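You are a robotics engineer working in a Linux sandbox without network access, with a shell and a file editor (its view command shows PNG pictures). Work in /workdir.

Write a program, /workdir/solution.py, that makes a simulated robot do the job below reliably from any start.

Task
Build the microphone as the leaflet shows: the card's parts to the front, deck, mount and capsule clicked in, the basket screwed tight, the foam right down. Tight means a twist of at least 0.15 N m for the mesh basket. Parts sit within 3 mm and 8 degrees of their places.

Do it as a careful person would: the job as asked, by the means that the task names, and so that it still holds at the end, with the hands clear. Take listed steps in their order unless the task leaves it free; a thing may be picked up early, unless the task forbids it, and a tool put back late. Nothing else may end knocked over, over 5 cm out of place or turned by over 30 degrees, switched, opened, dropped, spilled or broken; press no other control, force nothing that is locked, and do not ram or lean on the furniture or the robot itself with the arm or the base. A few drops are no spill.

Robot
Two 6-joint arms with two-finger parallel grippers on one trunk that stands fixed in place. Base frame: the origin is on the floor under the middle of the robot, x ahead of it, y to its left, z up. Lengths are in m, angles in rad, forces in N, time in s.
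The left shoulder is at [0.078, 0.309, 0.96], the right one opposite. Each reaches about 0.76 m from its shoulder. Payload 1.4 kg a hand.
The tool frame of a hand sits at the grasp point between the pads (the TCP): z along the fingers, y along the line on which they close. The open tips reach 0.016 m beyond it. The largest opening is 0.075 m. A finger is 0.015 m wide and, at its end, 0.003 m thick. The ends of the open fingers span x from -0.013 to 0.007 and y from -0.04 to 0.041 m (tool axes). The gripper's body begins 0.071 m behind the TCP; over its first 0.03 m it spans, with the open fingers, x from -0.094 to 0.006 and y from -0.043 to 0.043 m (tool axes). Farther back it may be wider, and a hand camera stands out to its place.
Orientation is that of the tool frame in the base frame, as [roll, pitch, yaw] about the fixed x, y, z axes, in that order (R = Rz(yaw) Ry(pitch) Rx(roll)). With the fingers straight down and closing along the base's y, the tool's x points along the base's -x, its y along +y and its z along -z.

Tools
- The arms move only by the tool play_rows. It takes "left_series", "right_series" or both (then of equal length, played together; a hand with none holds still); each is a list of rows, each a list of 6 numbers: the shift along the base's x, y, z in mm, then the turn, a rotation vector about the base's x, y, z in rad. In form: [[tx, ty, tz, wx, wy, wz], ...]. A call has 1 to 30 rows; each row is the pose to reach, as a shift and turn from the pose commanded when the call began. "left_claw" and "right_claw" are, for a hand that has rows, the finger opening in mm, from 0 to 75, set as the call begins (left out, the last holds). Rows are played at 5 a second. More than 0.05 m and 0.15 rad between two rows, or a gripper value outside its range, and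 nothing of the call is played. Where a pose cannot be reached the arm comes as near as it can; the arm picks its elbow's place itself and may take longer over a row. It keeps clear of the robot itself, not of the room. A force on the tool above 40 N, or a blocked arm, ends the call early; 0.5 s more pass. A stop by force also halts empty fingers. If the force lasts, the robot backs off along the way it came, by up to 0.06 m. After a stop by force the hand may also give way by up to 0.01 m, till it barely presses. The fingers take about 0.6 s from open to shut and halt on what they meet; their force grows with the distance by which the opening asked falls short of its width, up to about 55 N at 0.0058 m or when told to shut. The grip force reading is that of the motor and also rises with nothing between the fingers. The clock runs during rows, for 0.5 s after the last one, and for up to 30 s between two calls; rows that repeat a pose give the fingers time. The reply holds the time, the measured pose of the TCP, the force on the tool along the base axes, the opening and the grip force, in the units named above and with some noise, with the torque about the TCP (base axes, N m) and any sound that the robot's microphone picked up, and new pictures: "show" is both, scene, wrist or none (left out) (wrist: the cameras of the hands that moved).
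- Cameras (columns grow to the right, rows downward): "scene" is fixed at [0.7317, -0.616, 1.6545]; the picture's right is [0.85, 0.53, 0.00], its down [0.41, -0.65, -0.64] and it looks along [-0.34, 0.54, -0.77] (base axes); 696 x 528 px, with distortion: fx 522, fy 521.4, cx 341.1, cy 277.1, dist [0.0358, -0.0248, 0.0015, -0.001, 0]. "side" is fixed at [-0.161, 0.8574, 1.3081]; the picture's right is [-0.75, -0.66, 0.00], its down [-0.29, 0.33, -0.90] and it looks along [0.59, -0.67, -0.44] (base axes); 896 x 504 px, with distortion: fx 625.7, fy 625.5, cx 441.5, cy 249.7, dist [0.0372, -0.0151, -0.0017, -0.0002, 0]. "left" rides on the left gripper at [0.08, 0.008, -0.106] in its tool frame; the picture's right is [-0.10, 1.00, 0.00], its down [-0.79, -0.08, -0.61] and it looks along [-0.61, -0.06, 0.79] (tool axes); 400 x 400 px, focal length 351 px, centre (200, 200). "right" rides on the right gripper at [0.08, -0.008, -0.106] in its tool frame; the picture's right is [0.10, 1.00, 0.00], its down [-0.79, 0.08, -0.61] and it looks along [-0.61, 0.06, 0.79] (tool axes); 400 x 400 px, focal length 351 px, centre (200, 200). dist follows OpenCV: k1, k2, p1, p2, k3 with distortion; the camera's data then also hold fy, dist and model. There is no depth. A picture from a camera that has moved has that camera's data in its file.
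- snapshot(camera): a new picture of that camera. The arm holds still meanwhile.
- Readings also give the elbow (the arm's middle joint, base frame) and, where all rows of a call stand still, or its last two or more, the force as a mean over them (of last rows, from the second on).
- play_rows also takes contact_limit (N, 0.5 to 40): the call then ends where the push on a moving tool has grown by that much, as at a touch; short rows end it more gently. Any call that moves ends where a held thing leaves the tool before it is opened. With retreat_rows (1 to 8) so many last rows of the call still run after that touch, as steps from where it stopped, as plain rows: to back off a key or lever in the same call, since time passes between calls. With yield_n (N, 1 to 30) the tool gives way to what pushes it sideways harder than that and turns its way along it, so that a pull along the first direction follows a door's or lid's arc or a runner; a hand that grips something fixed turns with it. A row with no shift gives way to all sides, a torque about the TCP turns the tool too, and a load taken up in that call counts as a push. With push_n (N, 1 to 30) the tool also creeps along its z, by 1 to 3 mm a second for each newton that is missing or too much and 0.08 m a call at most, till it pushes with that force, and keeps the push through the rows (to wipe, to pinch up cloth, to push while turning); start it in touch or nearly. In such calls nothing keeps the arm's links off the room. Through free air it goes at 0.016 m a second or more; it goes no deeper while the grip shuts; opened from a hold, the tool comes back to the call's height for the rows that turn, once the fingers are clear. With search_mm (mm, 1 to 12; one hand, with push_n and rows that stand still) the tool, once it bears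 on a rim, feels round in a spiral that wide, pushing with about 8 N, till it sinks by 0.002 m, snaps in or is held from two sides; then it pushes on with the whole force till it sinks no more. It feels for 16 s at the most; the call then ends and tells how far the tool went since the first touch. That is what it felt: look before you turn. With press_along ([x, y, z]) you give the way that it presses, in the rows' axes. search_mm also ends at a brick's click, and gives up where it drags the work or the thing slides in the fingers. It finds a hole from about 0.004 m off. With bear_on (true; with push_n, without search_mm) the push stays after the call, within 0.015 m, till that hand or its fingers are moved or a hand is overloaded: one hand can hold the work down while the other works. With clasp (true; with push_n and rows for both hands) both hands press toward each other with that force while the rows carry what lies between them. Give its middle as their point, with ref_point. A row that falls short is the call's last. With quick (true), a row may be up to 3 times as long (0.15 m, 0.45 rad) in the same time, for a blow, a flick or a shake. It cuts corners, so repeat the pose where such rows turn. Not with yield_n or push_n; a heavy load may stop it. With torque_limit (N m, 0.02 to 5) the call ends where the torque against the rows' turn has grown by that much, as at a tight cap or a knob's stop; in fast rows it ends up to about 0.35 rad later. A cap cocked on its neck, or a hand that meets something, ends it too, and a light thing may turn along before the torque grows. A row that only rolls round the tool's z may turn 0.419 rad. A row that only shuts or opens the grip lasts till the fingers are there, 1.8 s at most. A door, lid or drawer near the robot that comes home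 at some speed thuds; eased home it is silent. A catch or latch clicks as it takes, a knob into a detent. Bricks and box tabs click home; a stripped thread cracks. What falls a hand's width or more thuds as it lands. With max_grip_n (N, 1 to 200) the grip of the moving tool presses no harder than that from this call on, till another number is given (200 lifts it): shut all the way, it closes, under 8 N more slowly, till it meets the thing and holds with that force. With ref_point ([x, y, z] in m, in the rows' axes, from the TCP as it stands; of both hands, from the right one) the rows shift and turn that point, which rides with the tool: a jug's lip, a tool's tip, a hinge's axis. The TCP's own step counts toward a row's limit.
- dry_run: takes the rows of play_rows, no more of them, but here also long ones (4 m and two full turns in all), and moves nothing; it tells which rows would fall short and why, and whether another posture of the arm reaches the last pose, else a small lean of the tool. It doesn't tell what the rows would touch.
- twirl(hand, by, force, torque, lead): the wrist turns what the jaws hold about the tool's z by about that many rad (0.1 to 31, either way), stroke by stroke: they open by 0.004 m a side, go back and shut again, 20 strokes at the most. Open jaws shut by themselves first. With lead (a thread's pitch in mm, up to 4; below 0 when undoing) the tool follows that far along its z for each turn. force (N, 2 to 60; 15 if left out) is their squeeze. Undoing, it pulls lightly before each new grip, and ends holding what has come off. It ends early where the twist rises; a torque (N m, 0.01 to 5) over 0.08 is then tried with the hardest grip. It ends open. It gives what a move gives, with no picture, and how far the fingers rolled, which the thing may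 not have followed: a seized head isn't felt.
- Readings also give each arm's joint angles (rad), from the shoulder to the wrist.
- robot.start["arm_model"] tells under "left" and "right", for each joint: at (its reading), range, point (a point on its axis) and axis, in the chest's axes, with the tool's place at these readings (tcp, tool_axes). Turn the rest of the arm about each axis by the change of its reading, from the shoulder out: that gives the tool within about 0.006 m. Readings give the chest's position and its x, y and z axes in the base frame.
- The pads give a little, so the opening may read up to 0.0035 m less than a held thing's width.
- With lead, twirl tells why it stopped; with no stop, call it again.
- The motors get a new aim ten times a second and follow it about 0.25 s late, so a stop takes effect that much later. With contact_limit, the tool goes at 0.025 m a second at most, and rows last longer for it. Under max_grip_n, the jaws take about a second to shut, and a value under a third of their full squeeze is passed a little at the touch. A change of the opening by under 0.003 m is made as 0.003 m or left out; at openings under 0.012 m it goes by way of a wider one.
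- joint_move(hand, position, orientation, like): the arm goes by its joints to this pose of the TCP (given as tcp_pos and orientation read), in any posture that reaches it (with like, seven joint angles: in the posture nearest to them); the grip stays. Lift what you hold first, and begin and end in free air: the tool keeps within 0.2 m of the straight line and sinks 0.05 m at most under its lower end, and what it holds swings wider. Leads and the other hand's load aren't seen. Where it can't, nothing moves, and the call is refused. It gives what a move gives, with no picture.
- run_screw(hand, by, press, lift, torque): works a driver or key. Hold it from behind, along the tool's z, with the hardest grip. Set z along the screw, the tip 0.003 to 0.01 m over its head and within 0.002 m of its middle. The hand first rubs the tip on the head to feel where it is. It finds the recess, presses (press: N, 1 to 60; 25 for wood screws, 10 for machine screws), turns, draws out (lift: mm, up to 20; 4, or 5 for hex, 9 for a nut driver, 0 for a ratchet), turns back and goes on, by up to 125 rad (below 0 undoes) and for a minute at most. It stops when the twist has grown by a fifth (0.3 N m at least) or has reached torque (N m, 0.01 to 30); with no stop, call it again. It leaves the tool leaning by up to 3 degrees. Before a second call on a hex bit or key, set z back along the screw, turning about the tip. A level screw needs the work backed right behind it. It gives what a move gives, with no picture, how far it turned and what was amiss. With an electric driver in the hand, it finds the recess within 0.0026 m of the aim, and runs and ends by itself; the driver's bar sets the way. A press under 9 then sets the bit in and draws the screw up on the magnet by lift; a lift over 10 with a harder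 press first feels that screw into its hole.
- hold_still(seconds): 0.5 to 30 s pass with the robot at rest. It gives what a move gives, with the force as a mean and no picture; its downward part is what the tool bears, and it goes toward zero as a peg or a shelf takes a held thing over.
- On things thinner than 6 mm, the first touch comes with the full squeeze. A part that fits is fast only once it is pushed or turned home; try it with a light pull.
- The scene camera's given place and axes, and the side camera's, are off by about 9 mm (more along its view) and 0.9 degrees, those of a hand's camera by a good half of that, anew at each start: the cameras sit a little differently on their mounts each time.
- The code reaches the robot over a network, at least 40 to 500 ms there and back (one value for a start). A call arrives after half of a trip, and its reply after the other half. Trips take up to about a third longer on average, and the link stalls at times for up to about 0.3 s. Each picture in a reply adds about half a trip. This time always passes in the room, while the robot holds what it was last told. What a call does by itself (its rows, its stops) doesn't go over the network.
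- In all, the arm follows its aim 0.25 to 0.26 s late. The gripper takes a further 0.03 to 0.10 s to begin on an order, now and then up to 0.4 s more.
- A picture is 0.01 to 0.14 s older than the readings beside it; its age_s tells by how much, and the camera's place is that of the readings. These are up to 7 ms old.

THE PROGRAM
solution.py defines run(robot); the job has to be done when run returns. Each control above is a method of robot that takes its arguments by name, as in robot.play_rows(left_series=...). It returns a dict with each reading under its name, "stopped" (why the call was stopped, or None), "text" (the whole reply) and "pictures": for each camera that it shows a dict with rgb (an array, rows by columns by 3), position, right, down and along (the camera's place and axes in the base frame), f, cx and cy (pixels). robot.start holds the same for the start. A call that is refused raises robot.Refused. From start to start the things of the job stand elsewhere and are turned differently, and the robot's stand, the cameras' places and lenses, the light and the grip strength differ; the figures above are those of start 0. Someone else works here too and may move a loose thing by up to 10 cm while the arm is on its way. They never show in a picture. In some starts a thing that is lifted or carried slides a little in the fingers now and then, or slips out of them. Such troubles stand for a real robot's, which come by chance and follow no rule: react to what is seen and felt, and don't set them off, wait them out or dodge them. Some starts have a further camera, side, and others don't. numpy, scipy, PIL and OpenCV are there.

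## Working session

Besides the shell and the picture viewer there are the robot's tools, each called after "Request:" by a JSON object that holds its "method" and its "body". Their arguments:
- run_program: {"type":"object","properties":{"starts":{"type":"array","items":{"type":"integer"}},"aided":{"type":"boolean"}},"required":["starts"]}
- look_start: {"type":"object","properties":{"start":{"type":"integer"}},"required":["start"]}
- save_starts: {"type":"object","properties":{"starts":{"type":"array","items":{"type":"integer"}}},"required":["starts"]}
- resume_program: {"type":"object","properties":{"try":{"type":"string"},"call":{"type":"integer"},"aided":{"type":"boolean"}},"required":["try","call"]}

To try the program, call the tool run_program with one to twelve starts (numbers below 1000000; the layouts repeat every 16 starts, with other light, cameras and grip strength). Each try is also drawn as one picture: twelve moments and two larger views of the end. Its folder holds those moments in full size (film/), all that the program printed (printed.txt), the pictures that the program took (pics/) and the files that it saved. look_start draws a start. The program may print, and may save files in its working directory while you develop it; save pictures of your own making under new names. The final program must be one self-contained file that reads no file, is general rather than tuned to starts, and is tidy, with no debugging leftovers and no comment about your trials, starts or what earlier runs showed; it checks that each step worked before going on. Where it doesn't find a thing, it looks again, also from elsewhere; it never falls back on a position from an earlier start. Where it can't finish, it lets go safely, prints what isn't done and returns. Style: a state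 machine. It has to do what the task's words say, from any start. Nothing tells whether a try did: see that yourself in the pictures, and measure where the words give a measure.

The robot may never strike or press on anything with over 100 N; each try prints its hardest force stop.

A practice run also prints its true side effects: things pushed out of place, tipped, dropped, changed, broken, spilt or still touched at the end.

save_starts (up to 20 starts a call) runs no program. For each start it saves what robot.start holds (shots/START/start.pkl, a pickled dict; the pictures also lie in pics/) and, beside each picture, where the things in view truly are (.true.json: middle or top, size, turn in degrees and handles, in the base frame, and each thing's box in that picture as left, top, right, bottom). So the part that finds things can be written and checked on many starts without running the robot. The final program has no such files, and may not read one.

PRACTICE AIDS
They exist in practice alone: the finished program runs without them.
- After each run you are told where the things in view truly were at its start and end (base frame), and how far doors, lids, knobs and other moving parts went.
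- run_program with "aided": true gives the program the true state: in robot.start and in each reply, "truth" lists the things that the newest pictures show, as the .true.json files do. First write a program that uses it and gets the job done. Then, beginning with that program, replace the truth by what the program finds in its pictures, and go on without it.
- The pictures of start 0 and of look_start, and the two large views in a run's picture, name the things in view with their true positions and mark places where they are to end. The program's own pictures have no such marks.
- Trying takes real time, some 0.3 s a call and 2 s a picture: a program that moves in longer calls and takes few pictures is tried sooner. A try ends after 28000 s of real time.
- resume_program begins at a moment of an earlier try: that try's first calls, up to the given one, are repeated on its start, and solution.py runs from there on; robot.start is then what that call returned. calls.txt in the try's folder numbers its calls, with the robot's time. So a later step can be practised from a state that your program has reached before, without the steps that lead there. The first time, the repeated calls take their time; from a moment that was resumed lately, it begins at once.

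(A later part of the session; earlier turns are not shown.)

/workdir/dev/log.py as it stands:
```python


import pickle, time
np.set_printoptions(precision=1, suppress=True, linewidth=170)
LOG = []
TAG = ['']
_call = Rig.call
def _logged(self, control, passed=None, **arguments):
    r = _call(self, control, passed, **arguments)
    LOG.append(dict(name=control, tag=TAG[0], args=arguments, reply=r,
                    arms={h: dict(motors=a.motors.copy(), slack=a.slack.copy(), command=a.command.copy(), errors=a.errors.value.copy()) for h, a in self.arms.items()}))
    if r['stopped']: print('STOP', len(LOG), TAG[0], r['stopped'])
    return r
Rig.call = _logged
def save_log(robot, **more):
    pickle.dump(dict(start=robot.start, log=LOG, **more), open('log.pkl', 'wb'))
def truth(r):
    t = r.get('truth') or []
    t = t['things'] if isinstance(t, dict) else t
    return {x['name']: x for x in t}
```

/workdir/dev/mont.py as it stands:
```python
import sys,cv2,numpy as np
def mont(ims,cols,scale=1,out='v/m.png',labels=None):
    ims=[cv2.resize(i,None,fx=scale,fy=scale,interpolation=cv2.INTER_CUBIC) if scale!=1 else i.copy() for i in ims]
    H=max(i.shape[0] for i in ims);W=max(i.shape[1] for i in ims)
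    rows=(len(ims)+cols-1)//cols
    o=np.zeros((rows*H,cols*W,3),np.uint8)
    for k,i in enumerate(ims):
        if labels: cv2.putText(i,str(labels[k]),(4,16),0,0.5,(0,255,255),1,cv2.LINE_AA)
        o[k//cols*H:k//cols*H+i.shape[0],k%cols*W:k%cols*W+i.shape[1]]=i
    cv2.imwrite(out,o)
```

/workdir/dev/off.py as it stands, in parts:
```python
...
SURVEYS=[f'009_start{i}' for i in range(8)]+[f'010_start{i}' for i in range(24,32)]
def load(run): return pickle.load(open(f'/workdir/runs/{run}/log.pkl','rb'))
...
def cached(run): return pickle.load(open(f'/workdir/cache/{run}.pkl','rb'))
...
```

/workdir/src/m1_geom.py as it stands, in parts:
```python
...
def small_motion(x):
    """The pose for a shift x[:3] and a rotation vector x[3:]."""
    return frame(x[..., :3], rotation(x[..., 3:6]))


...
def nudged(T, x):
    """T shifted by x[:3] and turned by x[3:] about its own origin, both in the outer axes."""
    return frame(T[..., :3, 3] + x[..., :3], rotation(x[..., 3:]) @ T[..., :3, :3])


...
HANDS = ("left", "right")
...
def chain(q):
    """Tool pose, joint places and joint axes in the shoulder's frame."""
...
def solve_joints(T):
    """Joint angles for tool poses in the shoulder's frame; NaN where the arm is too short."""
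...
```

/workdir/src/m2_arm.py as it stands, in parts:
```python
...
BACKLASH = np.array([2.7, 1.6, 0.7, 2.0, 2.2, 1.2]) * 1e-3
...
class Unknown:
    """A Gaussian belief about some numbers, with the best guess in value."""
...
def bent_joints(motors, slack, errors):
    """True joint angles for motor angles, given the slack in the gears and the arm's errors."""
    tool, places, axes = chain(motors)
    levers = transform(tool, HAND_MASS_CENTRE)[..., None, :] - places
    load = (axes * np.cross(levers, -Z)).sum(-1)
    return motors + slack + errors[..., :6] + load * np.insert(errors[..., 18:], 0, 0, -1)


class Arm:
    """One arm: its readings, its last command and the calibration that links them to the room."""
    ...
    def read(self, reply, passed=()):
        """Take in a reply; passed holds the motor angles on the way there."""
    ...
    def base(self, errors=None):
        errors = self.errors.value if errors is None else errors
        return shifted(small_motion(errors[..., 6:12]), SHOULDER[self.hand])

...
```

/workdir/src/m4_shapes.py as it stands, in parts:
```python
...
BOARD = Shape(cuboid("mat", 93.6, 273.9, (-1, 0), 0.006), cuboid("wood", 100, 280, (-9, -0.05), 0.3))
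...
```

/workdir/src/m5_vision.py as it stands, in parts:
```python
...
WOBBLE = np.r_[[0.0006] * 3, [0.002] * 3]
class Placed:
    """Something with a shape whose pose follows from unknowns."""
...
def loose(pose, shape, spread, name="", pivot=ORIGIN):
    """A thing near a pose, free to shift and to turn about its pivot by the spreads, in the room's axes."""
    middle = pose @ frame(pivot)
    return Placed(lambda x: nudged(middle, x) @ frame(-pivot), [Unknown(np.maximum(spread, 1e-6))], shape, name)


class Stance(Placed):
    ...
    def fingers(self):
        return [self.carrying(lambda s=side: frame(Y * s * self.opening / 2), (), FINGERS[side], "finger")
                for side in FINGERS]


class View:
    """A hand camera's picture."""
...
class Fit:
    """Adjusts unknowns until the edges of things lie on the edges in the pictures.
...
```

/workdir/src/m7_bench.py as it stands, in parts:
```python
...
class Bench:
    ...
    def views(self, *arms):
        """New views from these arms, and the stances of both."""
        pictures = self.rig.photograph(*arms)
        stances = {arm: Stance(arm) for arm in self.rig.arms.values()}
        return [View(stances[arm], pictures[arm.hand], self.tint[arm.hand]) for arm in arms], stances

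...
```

View /workdir/v/a.jpg

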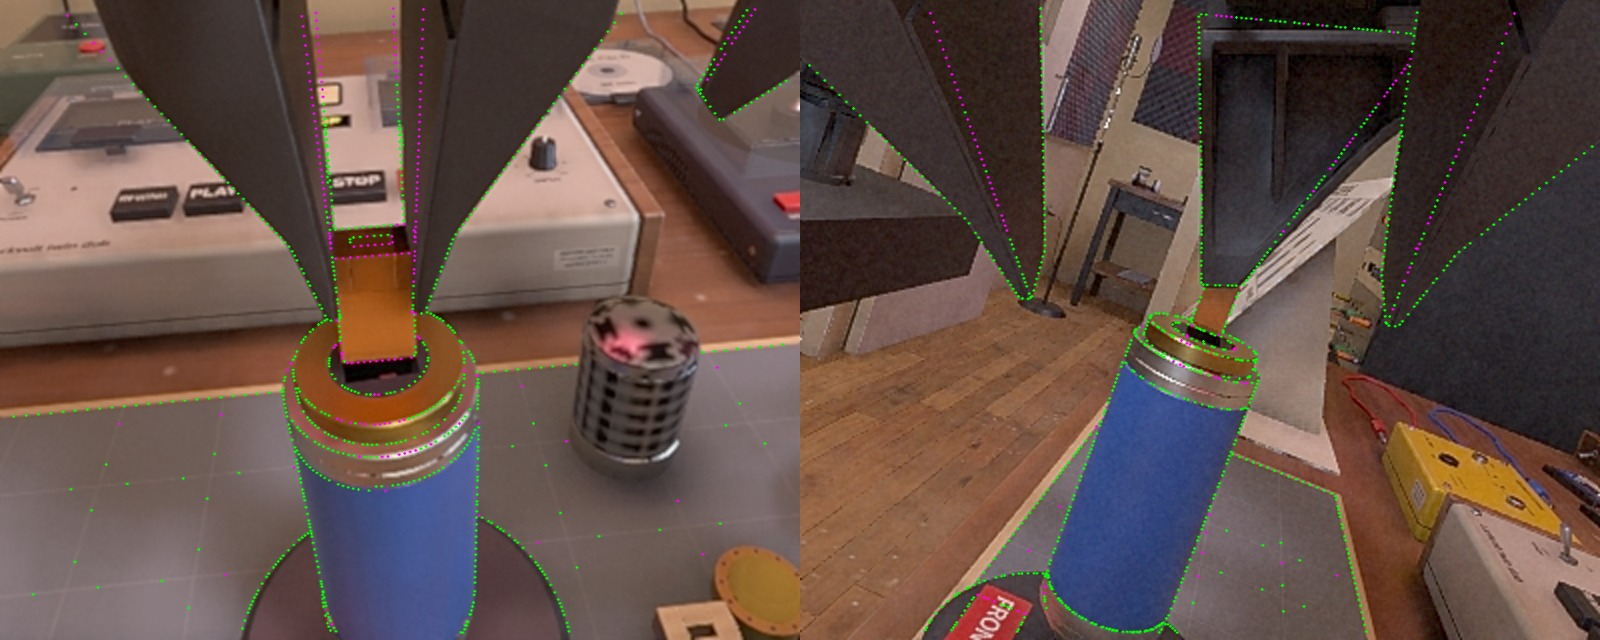

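```bash
cd /workdir && cat > dev/t16.py <<'E'
exec(open('dev/off.py').read())
class St(Stance):
    def __init__(s,arm,F,C):
        m=arm.motors
        Placed.__init__(s,lambda e,w,c: arm.base(e)@chain(bent_joints(m,(c.reshape(c.shape[:-1]+(-1,6))*F).sum(-2),e))[0]@small_motion(w),[arm.errors,Unknown(WOBBLE*.7),C]);s.arm,s.opening=arm,arm.opening
H=0;g=0;sp=.004
for run in SURVEYS[int(sys.argv[1])::2]:
    d=load(run);c=cached(run);arms={h:Arm(h,d['start']) for h in HANDS};views=[];C=Unknown(np.full(18,sp))
    for l in d['log']:
        for h,p in (l['reply'].get('pictures') or {}).items():
            a=arms[h];a.read(l['reply']);e=a.motors-l['arms'][h]['command']
            F=np.array([l['arms'][h]['slack']/BACKLASH,np.clip(e/.002,-1,1),e/.01]);views.append(View(St(a,F,C),p,c['tint'][h]))
    board=loose(c['board'],BOARD,[.03,.03,0,0,0,.05]);fit=Fit([(v,[board,*v.stance.fingers()],[]) for v in views],[u for v in views for u in v.stance.unknowns]+board.unknowns,(25,12,6,3,2.5))
    k=fit.columns[C];I=np.linalg.inv(np.linalg.inv(fit.information)[k,k]);H=H+I-np.eye(18);g=g+I@fit.z[k]
S=np.linalg.inv(H+np.eye(18));print((S@g*sp*1e3).reshape(3,6));print('sd',(np.sqrt(np.diag(S))*sp*1e3).reshape(3,6)[:,:])
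E
python3 dev/t16.py 0 >/tmp/a & python3 dev/t16.py 1; wait; cat /tmp/a
```

```text
[[ 1.3  1.1  0.  -0.2  0.4 -0.3]
 [ 1.1 -0.8 -0.1  0.6  0.5  0.7]
 [ 0.9  1.1  0.  -0.2  0.6  0.2]]
sd [[0.3 0.3 0.2 0.3 0.3 0.4]
 [0.6 0.5 0.4 0.4 0.6 0.7]
 [1.4 0.5 0.6 0.6 1.1 1. ]]
[[ 1.2 -0.5 -1.2  0.2  0.6  0.4]
 [ 1.3  0.2 -0.2  0.4  0.  -0.6]
 [ 0.4  0.1  0.2 -2.1 -0.   1.3]]
sd [[0.3 0.3 0.3 0.2 0.3 0.4]
 [0.6 0.5 0.4 0.5 0.5 0.7]
 [1.3 0.5 0.6 1.  1.  1. ]]
```

```bash
cd /workdir && cat > dev/t17.py <<'E'
exec(open('dev/off.py').read())
def moves(run):
    d=load(run);L=d['log'];out=[]
    for i in range(1,len(L)):
        l=L[i]
        for h in HANDS:
            S=l['args'].get(h+'_series')
            if l['name']!='play_rows' or S is None or len(S)<4 or l['reply']['stopped']: continue
            a=l['arms'][h];C=solve_joints(nudged(chain(a['command'])[0],np.array(S)*[1e-3,1e-3,1e-3,1,1,1]))
            if np.abs(C[-2]-C[-3]).max()>1e-6: continue
            out.append((i+1,h,L[i-1]['arms'][h]['motors'],a['motors'],C[-2],C[-1],len(S)))
    return out
if __name__=='__main__':
  for j in range(6):
    row=[]
    for run in ('013_start6','014_start6'):
        for i,h,m0,m1,peak,rest,n in moves(run):
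            if h=='left' and abs(peak[j]-rest[j])>1e-3 and (run=='013_start6' and 51<i<86 or run=='014_start6' and (i<26 or 48<i<76 or 95<i<117)):
                row.append((np.sign(peak[j]-rest[j]),abs(m1[j]-m0[j]),abs(peak[j]-m1[j]),(rest[j]-m1[j])*np.sign(peak[j]-rest[j])))
    row=np.array(row)*[1,1e3,1e3,1e3]
    for s in (1,-1):
        for lo,hi in ((0,1.),(1,12),(12,60),(60,9999)):
            r=row[(row[:,0]==s)&(row[:,1]>=lo)&(row[:,1]<hi)];print(f'j{j+1}{"+-"[s<0]} moved {lo}-{hi}: lag',np.round(r[:14,2]).astype(int)) if len(r) else 0
E
python3 dev/t17.py
```

```text
j1+ moved 1-12: lag [ 9 10 11 11 10]
j1+ moved 12-60: lag [11]
j1+ moved 60-9999: lag [ 9 11 10 10]
j1- moved 1-12: lag [11 10 10 10 10  9  9 10  9]
j1- moved 12-60: lag [10 10]
j1- moved 60-9999: lag [9 8 9 9]
j2+ moved 1-12: lag [22 24 29 30 27 28 22 21 22 23]
j2+ moved 12-60: lag [24 19 25 32 31 22 29 29 23]
j2+ moved 60-9999: lag [30 22 26 21 24]
j2- moved 1-12: lag [31 34 39 38 47 46 45 43 47 42 47 44]
j2- moved 12-60: lag [49]
j2- moved 60-9999: lag [37 39 44 33 33]
j3+ moved 1-12: lag [13 18 17 16 17 17 16 17 17 16 13]
j3+ moved 12-60: lag [18 14 12 15 15 15 13  9 21 17 13 12 14]
j3+ moved 60-9999: lag [22 11 21 10 14  7 14]
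j3- moved 12-60: lag [26]
j3- moved 60-9999: lag [20 19 19 20 14]
j4+ moved 1-12: lag [19]
j4+ moved 12-60: lag [17]
j4+ moved 60-9999: lag [21 24 16 17 21 21 20 19]
j4- moved 1-12: lag [21 26 25 24 24 25 23 24 25 26 33 35 30]
j4- moved 12-60: lag [20 16 26 22 19 23 23 23 22 27 28 24]
j4- moved 60-9999: lag [25 30 26 28 31 20 27 23]
j5+ moved 1-12: lag [21 20 18 19 16]
j5+ moved 12-60: lag [21 18 20]
j5+ moved 60-9999: lag [21 20 21 21]
j5- moved 1-12: lag [18 16 17 19 24]
j5- moved 12-60: lag [17 21]
j5- moved 60-9999: lag [19 17]
j6+ moved 1-12: lag [16 16 19 19 23 18 18 19 19 15 20]
j6+ moved 12-60: lag [15 20 16 19 16 19 19 22 20]
j6+ moved 60-9999: lag [21 17 17]
j6- moved 0-1.0: lag [23 23]
j6- moved 1-12: lag [16 17 18 23 21 23 23 18 23 20]
j6- moved 12-60: lag [19 18 21 20 20]
j6- moved 60-9999: lag [16 20 18]
```

```bash
cd /workdir; ls; ls src dev; wc -l src/*.py dev/*.py; cat b.sh
```

```text
b.sh
cache
dev
pics
runs
shots
solution.py
src
start0
v
dev:
aid.py
base0.py
cal.pkl
cal0.py
dims.json
e1.py
e2.py
e3.py
e4.py
e5.py
e6.py
e7.py
fake.py
kin0.py
log.py
mont.py
off.py
show.py
t1.py
t10.py
t11.py
t12.py
t13.py
t14.py
t15.py
t16.py
t17.py
t2.py
t3.py
t4.py
t5.py
t6.py
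t7.py
t8.py
t9.py

src:
m1_geom.py
m2_arm.py
m3_plan.py
m4_shapes.py
m5_vision.py
m6_parts.py
m7_bench.py
m8_choose.py
m9_hands.py
   155 src/m1_geom.py
   207 src/m2_arm.py
   189 src/m3_plan.py
   127 src/m4_shapes.py
   324 src/m5_vision.py
   100 src/m6_parts.py
    97 src/m7_bench.py
   141 src/m8_choose.py
   140 src/m9_hands.py
    76 dev/aid.py
    40 dev/base0.py
    94 dev/cal0.py
    32 dev/e1.py
    28 dev/e2.py
    49 dev/e3.py
    32 dev/e4.py
    56 dev/e5.py
    18 dev/e6.py
    49 dev/e7.py
    25 dev/fake.py
    48 dev/kin0.py
    20 dev/log.py
    10 dev/mont.py
    92 dev/off.py
     9 dev/show.py
    31 dev/t1.py
    64 dev/t10.py
    17 dev/t11.py
    12 dev/t12.py
    22 dev/t13.py
    22 dev/t14.py
    13 dev/t15.py
    15 dev/t16.py
    23 dev/t17.py
     7 dev/t2.py
    17 dev/t3.py
    21 dev/t4.py
    12 dev/t5.py
     8 dev/t6.py
    10 dev/t7.py
    27 dev/t8.py
    11 dev/t9.py
  2490 total
#!/bin/bash
# usage: b.sh dev/eN.py [statefile]
cd /workdir; cat src/m*.py dev/log.py dev/aid.py > solution.py
if [ -n "$2" ]; then python3 -c "
import base64,sys,pickle;b=open('$2','rb').read();print('import base64\nSTATE=pickle.loads(base64.b64decode(%r))'%base64.b64encode(b));print('calls',pickle.loads(b)['calls'],file=sys.stderr)" >> solution.py; else echo "STATE=None" >> solution.py; fi
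cat $1 >> solution.py; python3 -c "exec(open('solution.py').read())"
```

```bash
cd /workdir; cat src/m1*.py src/m2*.py
```

```text
import itertools

import cv2
import numpy as np
from scipy.sparse.csgraph import dijkstra
from scipy.spatial import ConvexHull

# ----------------------------------------------------------------------------- rigid motions

X, Y, Z = np.eye(3)
ORIGIN = np.zeros(3)


def norm(v):
    return np.linalg.norm(v, axis=-1)


def unit(v):
    v = np.asarray(v, float)
    return v / np.maximum(norm(v), 1e-12)[..., None]


def rotation(vector):
    """Rotation matrices for rotation vectors."""
    v = np.asarray(vector, float)
    angle = np.maximum(norm(v), 1e-12)[..., None, None]
    cross = np.zeros(v.shape + (3,))
    cross[..., 2, 1], cross[..., 0, 2], cross[..., 1, 0] = v[..., 0], v[..., 1], v[..., 2]
    cross = (cross - np.swapaxes(cross, -1, -2)) / angle
    return np.eye(3) + np.sin(angle) * cross + (1 - np.cos(angle)) * (cross @ cross)


def rotation_vector(R):
    """Rotation vectors for rotation matrices that turn by less than half a turn."""
    v = np.stack([R[..., 2, 1] - R[..., 1, 2], R[..., 0, 2] - R[..., 2, 0], R[..., 1, 0] - R[..., 0, 1]], -1) / 2
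    cos = (R[..., 0, 0] + R[..., 1, 1] + R[..., 2, 2] - 1) / 2
    return unit(v) * np.arctan2(norm(v), cos)[..., None]


def about(axis, angle):
    return rotation(np.asarray(angle, float)[..., None] * axis)


def frame(position=ORIGIN, R=np.eye(3)):
    """Poses as 4 x 4 matrices."""
    position = np.asarray(position, float)
    T = np.zeros(np.broadcast_shapes(position.shape[:-1], R.shape[:-2]) + (4, 4))
    T[..., :3, :3], T[..., :3, 3], T[..., 3, 3] = R, position, 1
    return T


def turned(axis, angle):
    return frame(ORIGIN, about(axis, angle))


def small_motion(x):
    """The pose for a shift x[:3] and a rotation vector x[3:]."""
    return frame(x[..., :3], rotation(x[..., 3:6]))


def inverse(T):
    R = np.swapaxes(T[..., :3, :3], -1, -2)
    return frame(-(R @ T[..., :3, 3:])[..., 0], R)


def transform(T, points):
    return np.asarray(points, float) @ np.swapaxes(T[..., :3, :3], -1, -2) + (
        T[..., None, :3, 3] if np.ndim(points) > 1 else T[..., :3, 3])


def nudged(T, x):
    """T shifted by x[:3] and turned by x[3:] about its own origin, both in the outer axes."""
    return frame(T[..., :3, 3] + x[..., :3], rotation(x[..., 3:]) @ T[..., :3, :3])


def difference(A, B):
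    """The nudge that takes B to A."""
    turn = A[..., :3, :3] @ np.swapaxes(B[..., :3, :3], -1, -2)
    return np.concatenate([A[..., :3, 3] - B[..., :3, 3], rotation_vector(turn)], -1)


def shifted(T, shift):
    return frame(T[..., :3, 3] + shift, T[..., :3, :3])


def wrapped(angle, period=2 * np.pi):
    return (angle + period / 2) % period - period / 2


def heading(v):
    return np.arctan2(v[..., 1], v[..., 0])


def grid(*axes):
    """All combinations of the values on the axes, one flat array for each axis."""
    return [a.ravel() for a in np.meshgrid(*axes, indexing="ij")]


# ----------------------------------------------------------------------------- kinematics

HANDS = ("left", "right")
SHOULDER = {"left": np.array([0.06, 0.3, 0.96]), "right": np.array([0.06, -0.3, 0.96])}
JOINT_SIGN = {"left": np.array([-1., 1, 1, 1, -1, -1]), "right": np.ones(6)}
SHOULDER_REACH, UPPER_ARM, WRIST_LINK = 0.02, 0.264, 0.074
FOREARM = np.array([0.245, 0, 0.06])
WRIST_TO_TCP = np.array([0.044, 0, 0.1663])
FINGERS_DOWN = np.diag([-1., 1, -1])
JOINT_LOW = np.array([-2.3, -1.4, 0.42, -1.47, -1.35, -1.99])
JOINT_HIGH = np.array([2.3, 1.95, 2.92, 1.47, 1.35, 1.99])


def chain(q):
    """Tool pose, joint places and joint axes in the shoulder's frame."""
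    q = np.asarray(q, float)
    R1 = about(Z, q[..., 0])
    pitch = np.cumsum(q[..., 1:4], -1) - np.array([0, 0.5, 1]) * np.pi
    R2, R3, R4 = np.moveaxis(R1[..., None, :, :] @ about(Y, pitch), -3, 0)
    p2 = R1[..., 0] * SHOULDER_REACH
    p3 = p2 + R2[..., 2] * UPPER_ARM
    p4 = p3 + R3 @ FOREARM
    p5 = p4 - R4[..., 2] * WRIST_LINK
    R = R4 @ about(X, -q[..., 4]) @ about(Z, -q[..., 5]) @ FINGERS_DOWN
    places = np.stack([0 * p2, p2, p3, p4, p5, p5], -2)
    axes = np.stack([R1[..., 2], R1[..., 1], R1[..., 1], R1[..., 1], -R4[..., 0], R[..., 2]], -2)
    return frame(p5 + R @ WRIST_TO_TCP, R), places, axes


def jacobian(q, point=ORIGIN):
    """Shift of a point of the tool, and its turn, for each joint's turn."""
    tool, places, axes = chain(q)
    lever = (tool[..., :3, 3] + tool[..., :3, :3] @ point)[..., None, :] - places
    return np.swapaxes(np.concatenate([np.cross(axes, lever), axes], -1), -1, -2)


def solve_joints(T):
    """Joint angles for tool poses in the shoulder's frame; NaN where the arm is too short."""
    wrist = T[..., :3, 3] - T[..., :3, :3] @ WRIST_TO_TCP
    q1 = heading(wrist)
    M = about(Z, -q1) @ T[..., :3, :3] @ FINGERS_DOWN
    q5 = np.arcsin(np.clip(M[..., 1, 2], -1, 1))
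    q6 = np.arctan2(-M[..., 1, 0], M[..., 1, 1])
    pitch = np.arctan2(M[..., 0, 2], M[..., 2, 2])
    out = norm(wrist[..., :2]) - SHOULDER_REACH + WRIST_LINK * np.sin(pitch)
    up = wrist[..., 2] + WRIST_LINK * np.cos(pitch)
    forearm = norm(FOREARM)
    cos = (out ** 2 + up ** 2 - UPPER_ARM ** 2 - forearm ** 2) / (2 * UPPER_ARM * forearm)
    bend = np.where(np.abs(cos) < 1, np.arccos(np.clip(cos, -1, 1)), np.nan)
    q2 = np.arctan2(out, up) - np.arctan2(forearm * np.sin(bend), UPPER_ARM + forearm * np.cos(bend))
    q3 = bend + np.arctan2(FOREARM[2], FOREARM[0])
    return np.stack([q1, q2, q3, pitch + np.pi - q2 - q3, q5, q6], -1)


def tool_axes(azimuth, tilt, roll=0.0):
    """Fingers tilted from straight down toward the azimuth, then rolled about themselves."""
    return about(Z, azimuth) @ about(Y, -np.asarray(tilt)) @ FINGERS_DOWN @ about(Z, roll)


# ----------------------------------------------------------------------------- the arms

STIFFNESS = np.array([80., 80, 80, 10, 10, 10])
FRICTION_LAG = np.array([5., 20, 20, 21, 18, 16]) * 1e-3
BACKLASH = np.array([2.7, 1.6, 0.7, 2.0, 2.2, 1.2]) * 1e-3
JOINT_JERK = np.array([1., 2, 2, 2.5, 2.5, 2.5]) * 1e-3
JOINT_SETS = np.array(list(itertools.product((0., 1.), repeat=6)))[1:]
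HAND_MASS_CENTRE = np.array([-0.03, 0, -0.1])
WIDE_OPEN = 0.075

# What the readings leave out: joint offsets, the shoulder's and the camera's seats, and sag.
ARM_ERROR_MEAN = np.r_[np.zeros(10), -0.008, np.zeros(7), 0.028, 0.0, 0.125, 0.15, 0.15]
ARM_ERROR_SPREAD = np.r_[0.02, 0.02, 0.02, 0.045, 0.035, 0.035, [0.006] * 3, 0.006, 0.01, 0.002,
                         [0.005] * 3, [0.008] * 3, 0.02, 0.015, 0.05, 0.04, 0.03]


class Trouble(Exception):
    """A step did not work out."""


class Unknown:
    """A Gaussian belief about some numbers, with the best guess in value."""

    def __init__(self, spread, mean=0.0):
        self.root = np.diag(spread)
        self.mean = np.zeros(len(spread)) + mean
        self.value = self.mean.copy()


def bent_joints(motors, slack, errors):
    """True joint angles for motor angles, given the slack in the gears and the arm's errors."""
    tool, places, axes = chain(motors)
    levers = transform(tool, HAND_MASS_CENTRE)[..., None, :] - places
    load = (axes * np.cross(levers, -Z)).sum(-1)
    return motors + slack + errors[..., :6] + load * np.insert(errors[..., 18:], 0, 0, -1)


class Arm:
    """One arm: its readings, its last command and the calibration that links them to the room."""

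    def __init__(self, hand, reply):
        self.hand = hand
        self.errors = Unknown(ARM_ERROR_SPREAD, ARM_ERROR_MEAN)
        self.slack = np.zeros(6)
        self.trim = np.eye(4)
        self.lag = np.array([FRICTION_LAG, FRICTION_LAG])
        self.motors = self.command = self._read_motors(reply)
        self.read(reply)
        picture = reply["pictures"][hand]
        camera = frame(picture["position"], np.array([picture[k] for k in ("right", "down", "along")]).T)
        self.mount = inverse(self.nominal_pose(self.motors)) @ camera
        self.held, self.grip, self.burden = None, np.eye(4), 0.0

    def _read_motors(self, reply):
        q = np.array(reply[self.hand + "_joint angles"])[[0, 1, 3, 4, 5, 6]]
        q = (q - [0, 0, 0, 0, np.pi / 2, 0]) * JOINT_SIGN[self.hand]
        roll, pitch, yaw = reply[self.hand + "_orientation"]
        pose = frame(reply[self.hand + "_tcp_pos"], about(Z, yaw) @ about(Y, pitch) @ about(X, roll))
        weight = np.array([7., 7, 7, 1, 1, 1])
        A = np.vstack([jacobian(q) * weight[:, None], np.eye(6)])
        b = np.r_[difference(pose, self.nominal_pose(q)) * weight, np.zeros(6)]
        return q + np.linalg.lstsq(A, b, rcond=None)[0]

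    def read(self, reply, passed=()):
        """Take in a reply; passed holds the motor angles on the way there."""
        motors = self._read_motors(reply)
        for step in np.diff([self.motors, *passed, motors], axis=0):
            self.slack = np.clip(self.slack - step, -BACKLASH, BACKLASH)
        self.motors = motors
        self.opening = reply[self.hand + "_grip_width"]
        self.force = np.array(reply[self.hand + "_contact_force"])
        self.torque = np.array(reply[self.hand + "_wrist_torque"])

    def nominal_pose(self, motors):
        return shifted(chain(motors)[0], SHOULDER[self.hand])

    def base(self, errors=None):
        errors = self.errors.value if errors is None else errors
        return shifted(small_motion(errors[..., 6:12]), SHOULDER[self.hand])

    def camera_seat(self, errors=None):
        errors = self.errors.value if errors is None else errors
        return self.mount @ small_motion(errors[..., 12:18])

    def joints(self):
        return bent_joints(self.motors, self.slack, self.errors.value)

    def pose(self, q=None):
        return self.base() @ chain(self.joints() if q is None else q)[0] @ self.trim

    def motors_for(self, q):
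        motors = q - self.errors.value[:6]
        return motors - (bent_joints(motors, 0, self.errors.value) - q)

    def solve(self, poses):
        """True joint angles for tool poses, and how far they stay within the joints' ranges."""
        q = solve_joints(inverse(self.base()) @ poses @ inverse(self.trim))
        motors = q - self.errors.value[:6]
        room = np.minimum(motors - JOINT_LOW, JOINT_HIGH - motors).min(-1)
        return np.nan_to_num(q), np.nan_to_num(room, nan=-1.0)


class Rig:
    """Both arms, driven in joint space through the robot's pose rows."""

    def __init__(self, robot):
        self.robot = robot
        self.reply = robot.start
        self.arms = {hand: Arm(hand, robot.start) for hand in HANDS}

    def other(self, arm):
        return next(a for a in self.arms.values() if a is not arm)

    def call(self, control, passed=None, **arguments):
        self.reply = getattr(self.robot, control)(**arguments)
        for arm in self.arms.values():
            arm.read(self.reply, (passed or {}).get(arm.hand, ()))
        return self.reply

    def synchronise(self, arm):
        """Make the robot's idea of the commanded pose the same as this program's."""
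        motors = np.clip(arm.motors, JOINT_LOW - 0.04, JOINT_HIGH + 0.04)
        T = arm.nominal_pose(motors)
        angles = [np.arctan2(T[2, 1], T[2, 2]), -np.arcsin(T[2, 0]), np.arctan2(T[1, 0], T[0, 0])]
        self.call("joint_move", hand=arm.hand, position=T[:3, 3].tolist(), orientation=[float(a) for a in angles],
                  like=list(self.reply[arm.hand + "_joint angles"]))
        arm.command = motors

    def play(self, arm, commands, expected=None, **options):
        """Play motor commands, one for each row. Returns why the robot stopped early, or None."""
        commands = np.clip(commands, JOINT_LOW - 0.04, JOINT_HIGH + 0.04)
        rows, marks = [arm.command], [0]
        for command in commands:
            step = difference(arm.nominal_pose(command), arm.nominal_pose(rows[-1]))
            parts = 1 + int(max(norm(step[:3]) / 0.042, norm(step[3:]) / 0.13))
            rows.extend(np.linspace(rows[-1], command, parts + 1)[1:])
            marks.append(len(rows) - 1)
        for first in range(1, len(rows), 30):
            batch = np.array(rows[first:first + 30])
            series = difference(arm.nominal_pose(batch), arm.nominal_pose(arm.command)) * [1e3, 1e3, 1e3, 1, 1, 1]
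            passed = [] if expected is None else [m for m, k in zip(expected, marks[1:]) if first <= k < first + 30]
            reply = self.call("play_rows", {arm.hand: passed}, **{arm.hand + "_series": series.tolist()}, **options)
            arm.command = batch[-1]
            if reply["stopped"] or "out of reach" in reply["text"]:
                arm.command = arm.motors
                return reply["stopped"] or "out of reach"
        return None

    def follow(self, arm, path, push=None, free=True, **options):
        """Move along true joint angles, leading each joint by what its friction and its load hold back.

        push is a force and torque on the tool's surroundings, for each row, that is kept up at the end.
        After a free move, what the joints fell short by improves the estimate of their friction.
        """
        path = np.asarray(path)
        steps = np.diff([arm.joints(), *path], axis=0)
        way = np.sign(steps) * (np.abs(steps).sum(0) > 0.0015)
        motors = arm.motors_for(path) + np.where(way == 0, -arm.slack, way * BACKLASH)
        wrench = np.r_[Z * arm.burden, ORIGIN] + (0 if push is None else push)
        strained = motors + np.einsum("...ij,...i->...j", jacobian(path), wrench) / STIFFNESS
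        commands = strained + np.where(way > 0, arm.lag[0], arm.lag[1]) * way
        stopped = self.play(arm, [*commands, commands[-1], commands[-1], strained[-1]], motors, **options)
        if free and push is None and not stopped and not arm.burden:
            short = np.clip((motors[-1] - arm.motors) * way[-1], -0.01, 0.01)
            arm.lag = np.clip(arm.lag + 0.7 * short * [way[-1] > 0, way[-1] < 0], -0.005, 0.045)
        return stopped

    def glide(self, arm, goal, step=0.01, **options):
        """Move the tool to a pose in a straight line."""
        start = arm.pose()
        change = difference(goal, start)
        rows = 2 + int((norm(change[:3]) + 0.1 * norm(change[3:])) / step)
        t = np.linspace(0, 1, rows + 1)[1:, None]
        path, room = arm.solve(nudged(start, change * (1.5 * t - 0.5 * t ** 3)))
        if room.min() < -0.03:
            raise Trouble("a pose is out of reach")
        return self.follow(arm, path, **options)

    def settle(self, arm, goal, point=ORIGIN, tolerance=0.0005, tries=8):
        """Bring a point of the tool to its place by small steps of as few joints as will do."""
        weight = np.array([1, 1, 0.7, 0.03, 0.03, 0.03])
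        for _ in range(tries):
            error = difference(goal @ frame(point), arm.pose() @ frame(point)) * weight
            J = jacobian(arm.joints(), point) * weight[:, None]
            used = J * JOINT_SETS[:, None]
            steps = np.linalg.solve(np.swapaxes(used, 1, 2) @ used + 1e-5 * np.eye(6), (error @ used)[..., None])[..., 0]
            left = np.hypot(norm(steps @ J.T - error), norm(JOINT_SETS * norm(J.T) * JOINT_JERK))
            if norm(error) < max(tolerance, left.min()):
                break
            self.follow(arm, [arm.joints() + steps[left.argmin()]])
        return norm(difference(goal @ frame(point), arm.pose() @ frame(point))[:3])

    def relax(self, arm):
        """Take the strain out of the joints."""
        arm.burden = 0.0
        self.play(arm, np.linspace(arm.command, arm.motors, 5)[1:])

    def grip(self, arm, opening, force=200, rows=1):
        options = {arm.hand + "_claw": float(np.clip(opening, 0, WIDE_OPEN) * 1e3), "max_grip_n": force}
        return self.play(arm, [arm.command] * rows, **options)

    def photograph(self, *arms):
        """New pictures from these arms' cameras."""
        rows = {arm.hand + "_series": [[0.0] * 6] for arm in arms}
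        return self.call("play_rows", show="wrist", **rows)["pictures"]
```

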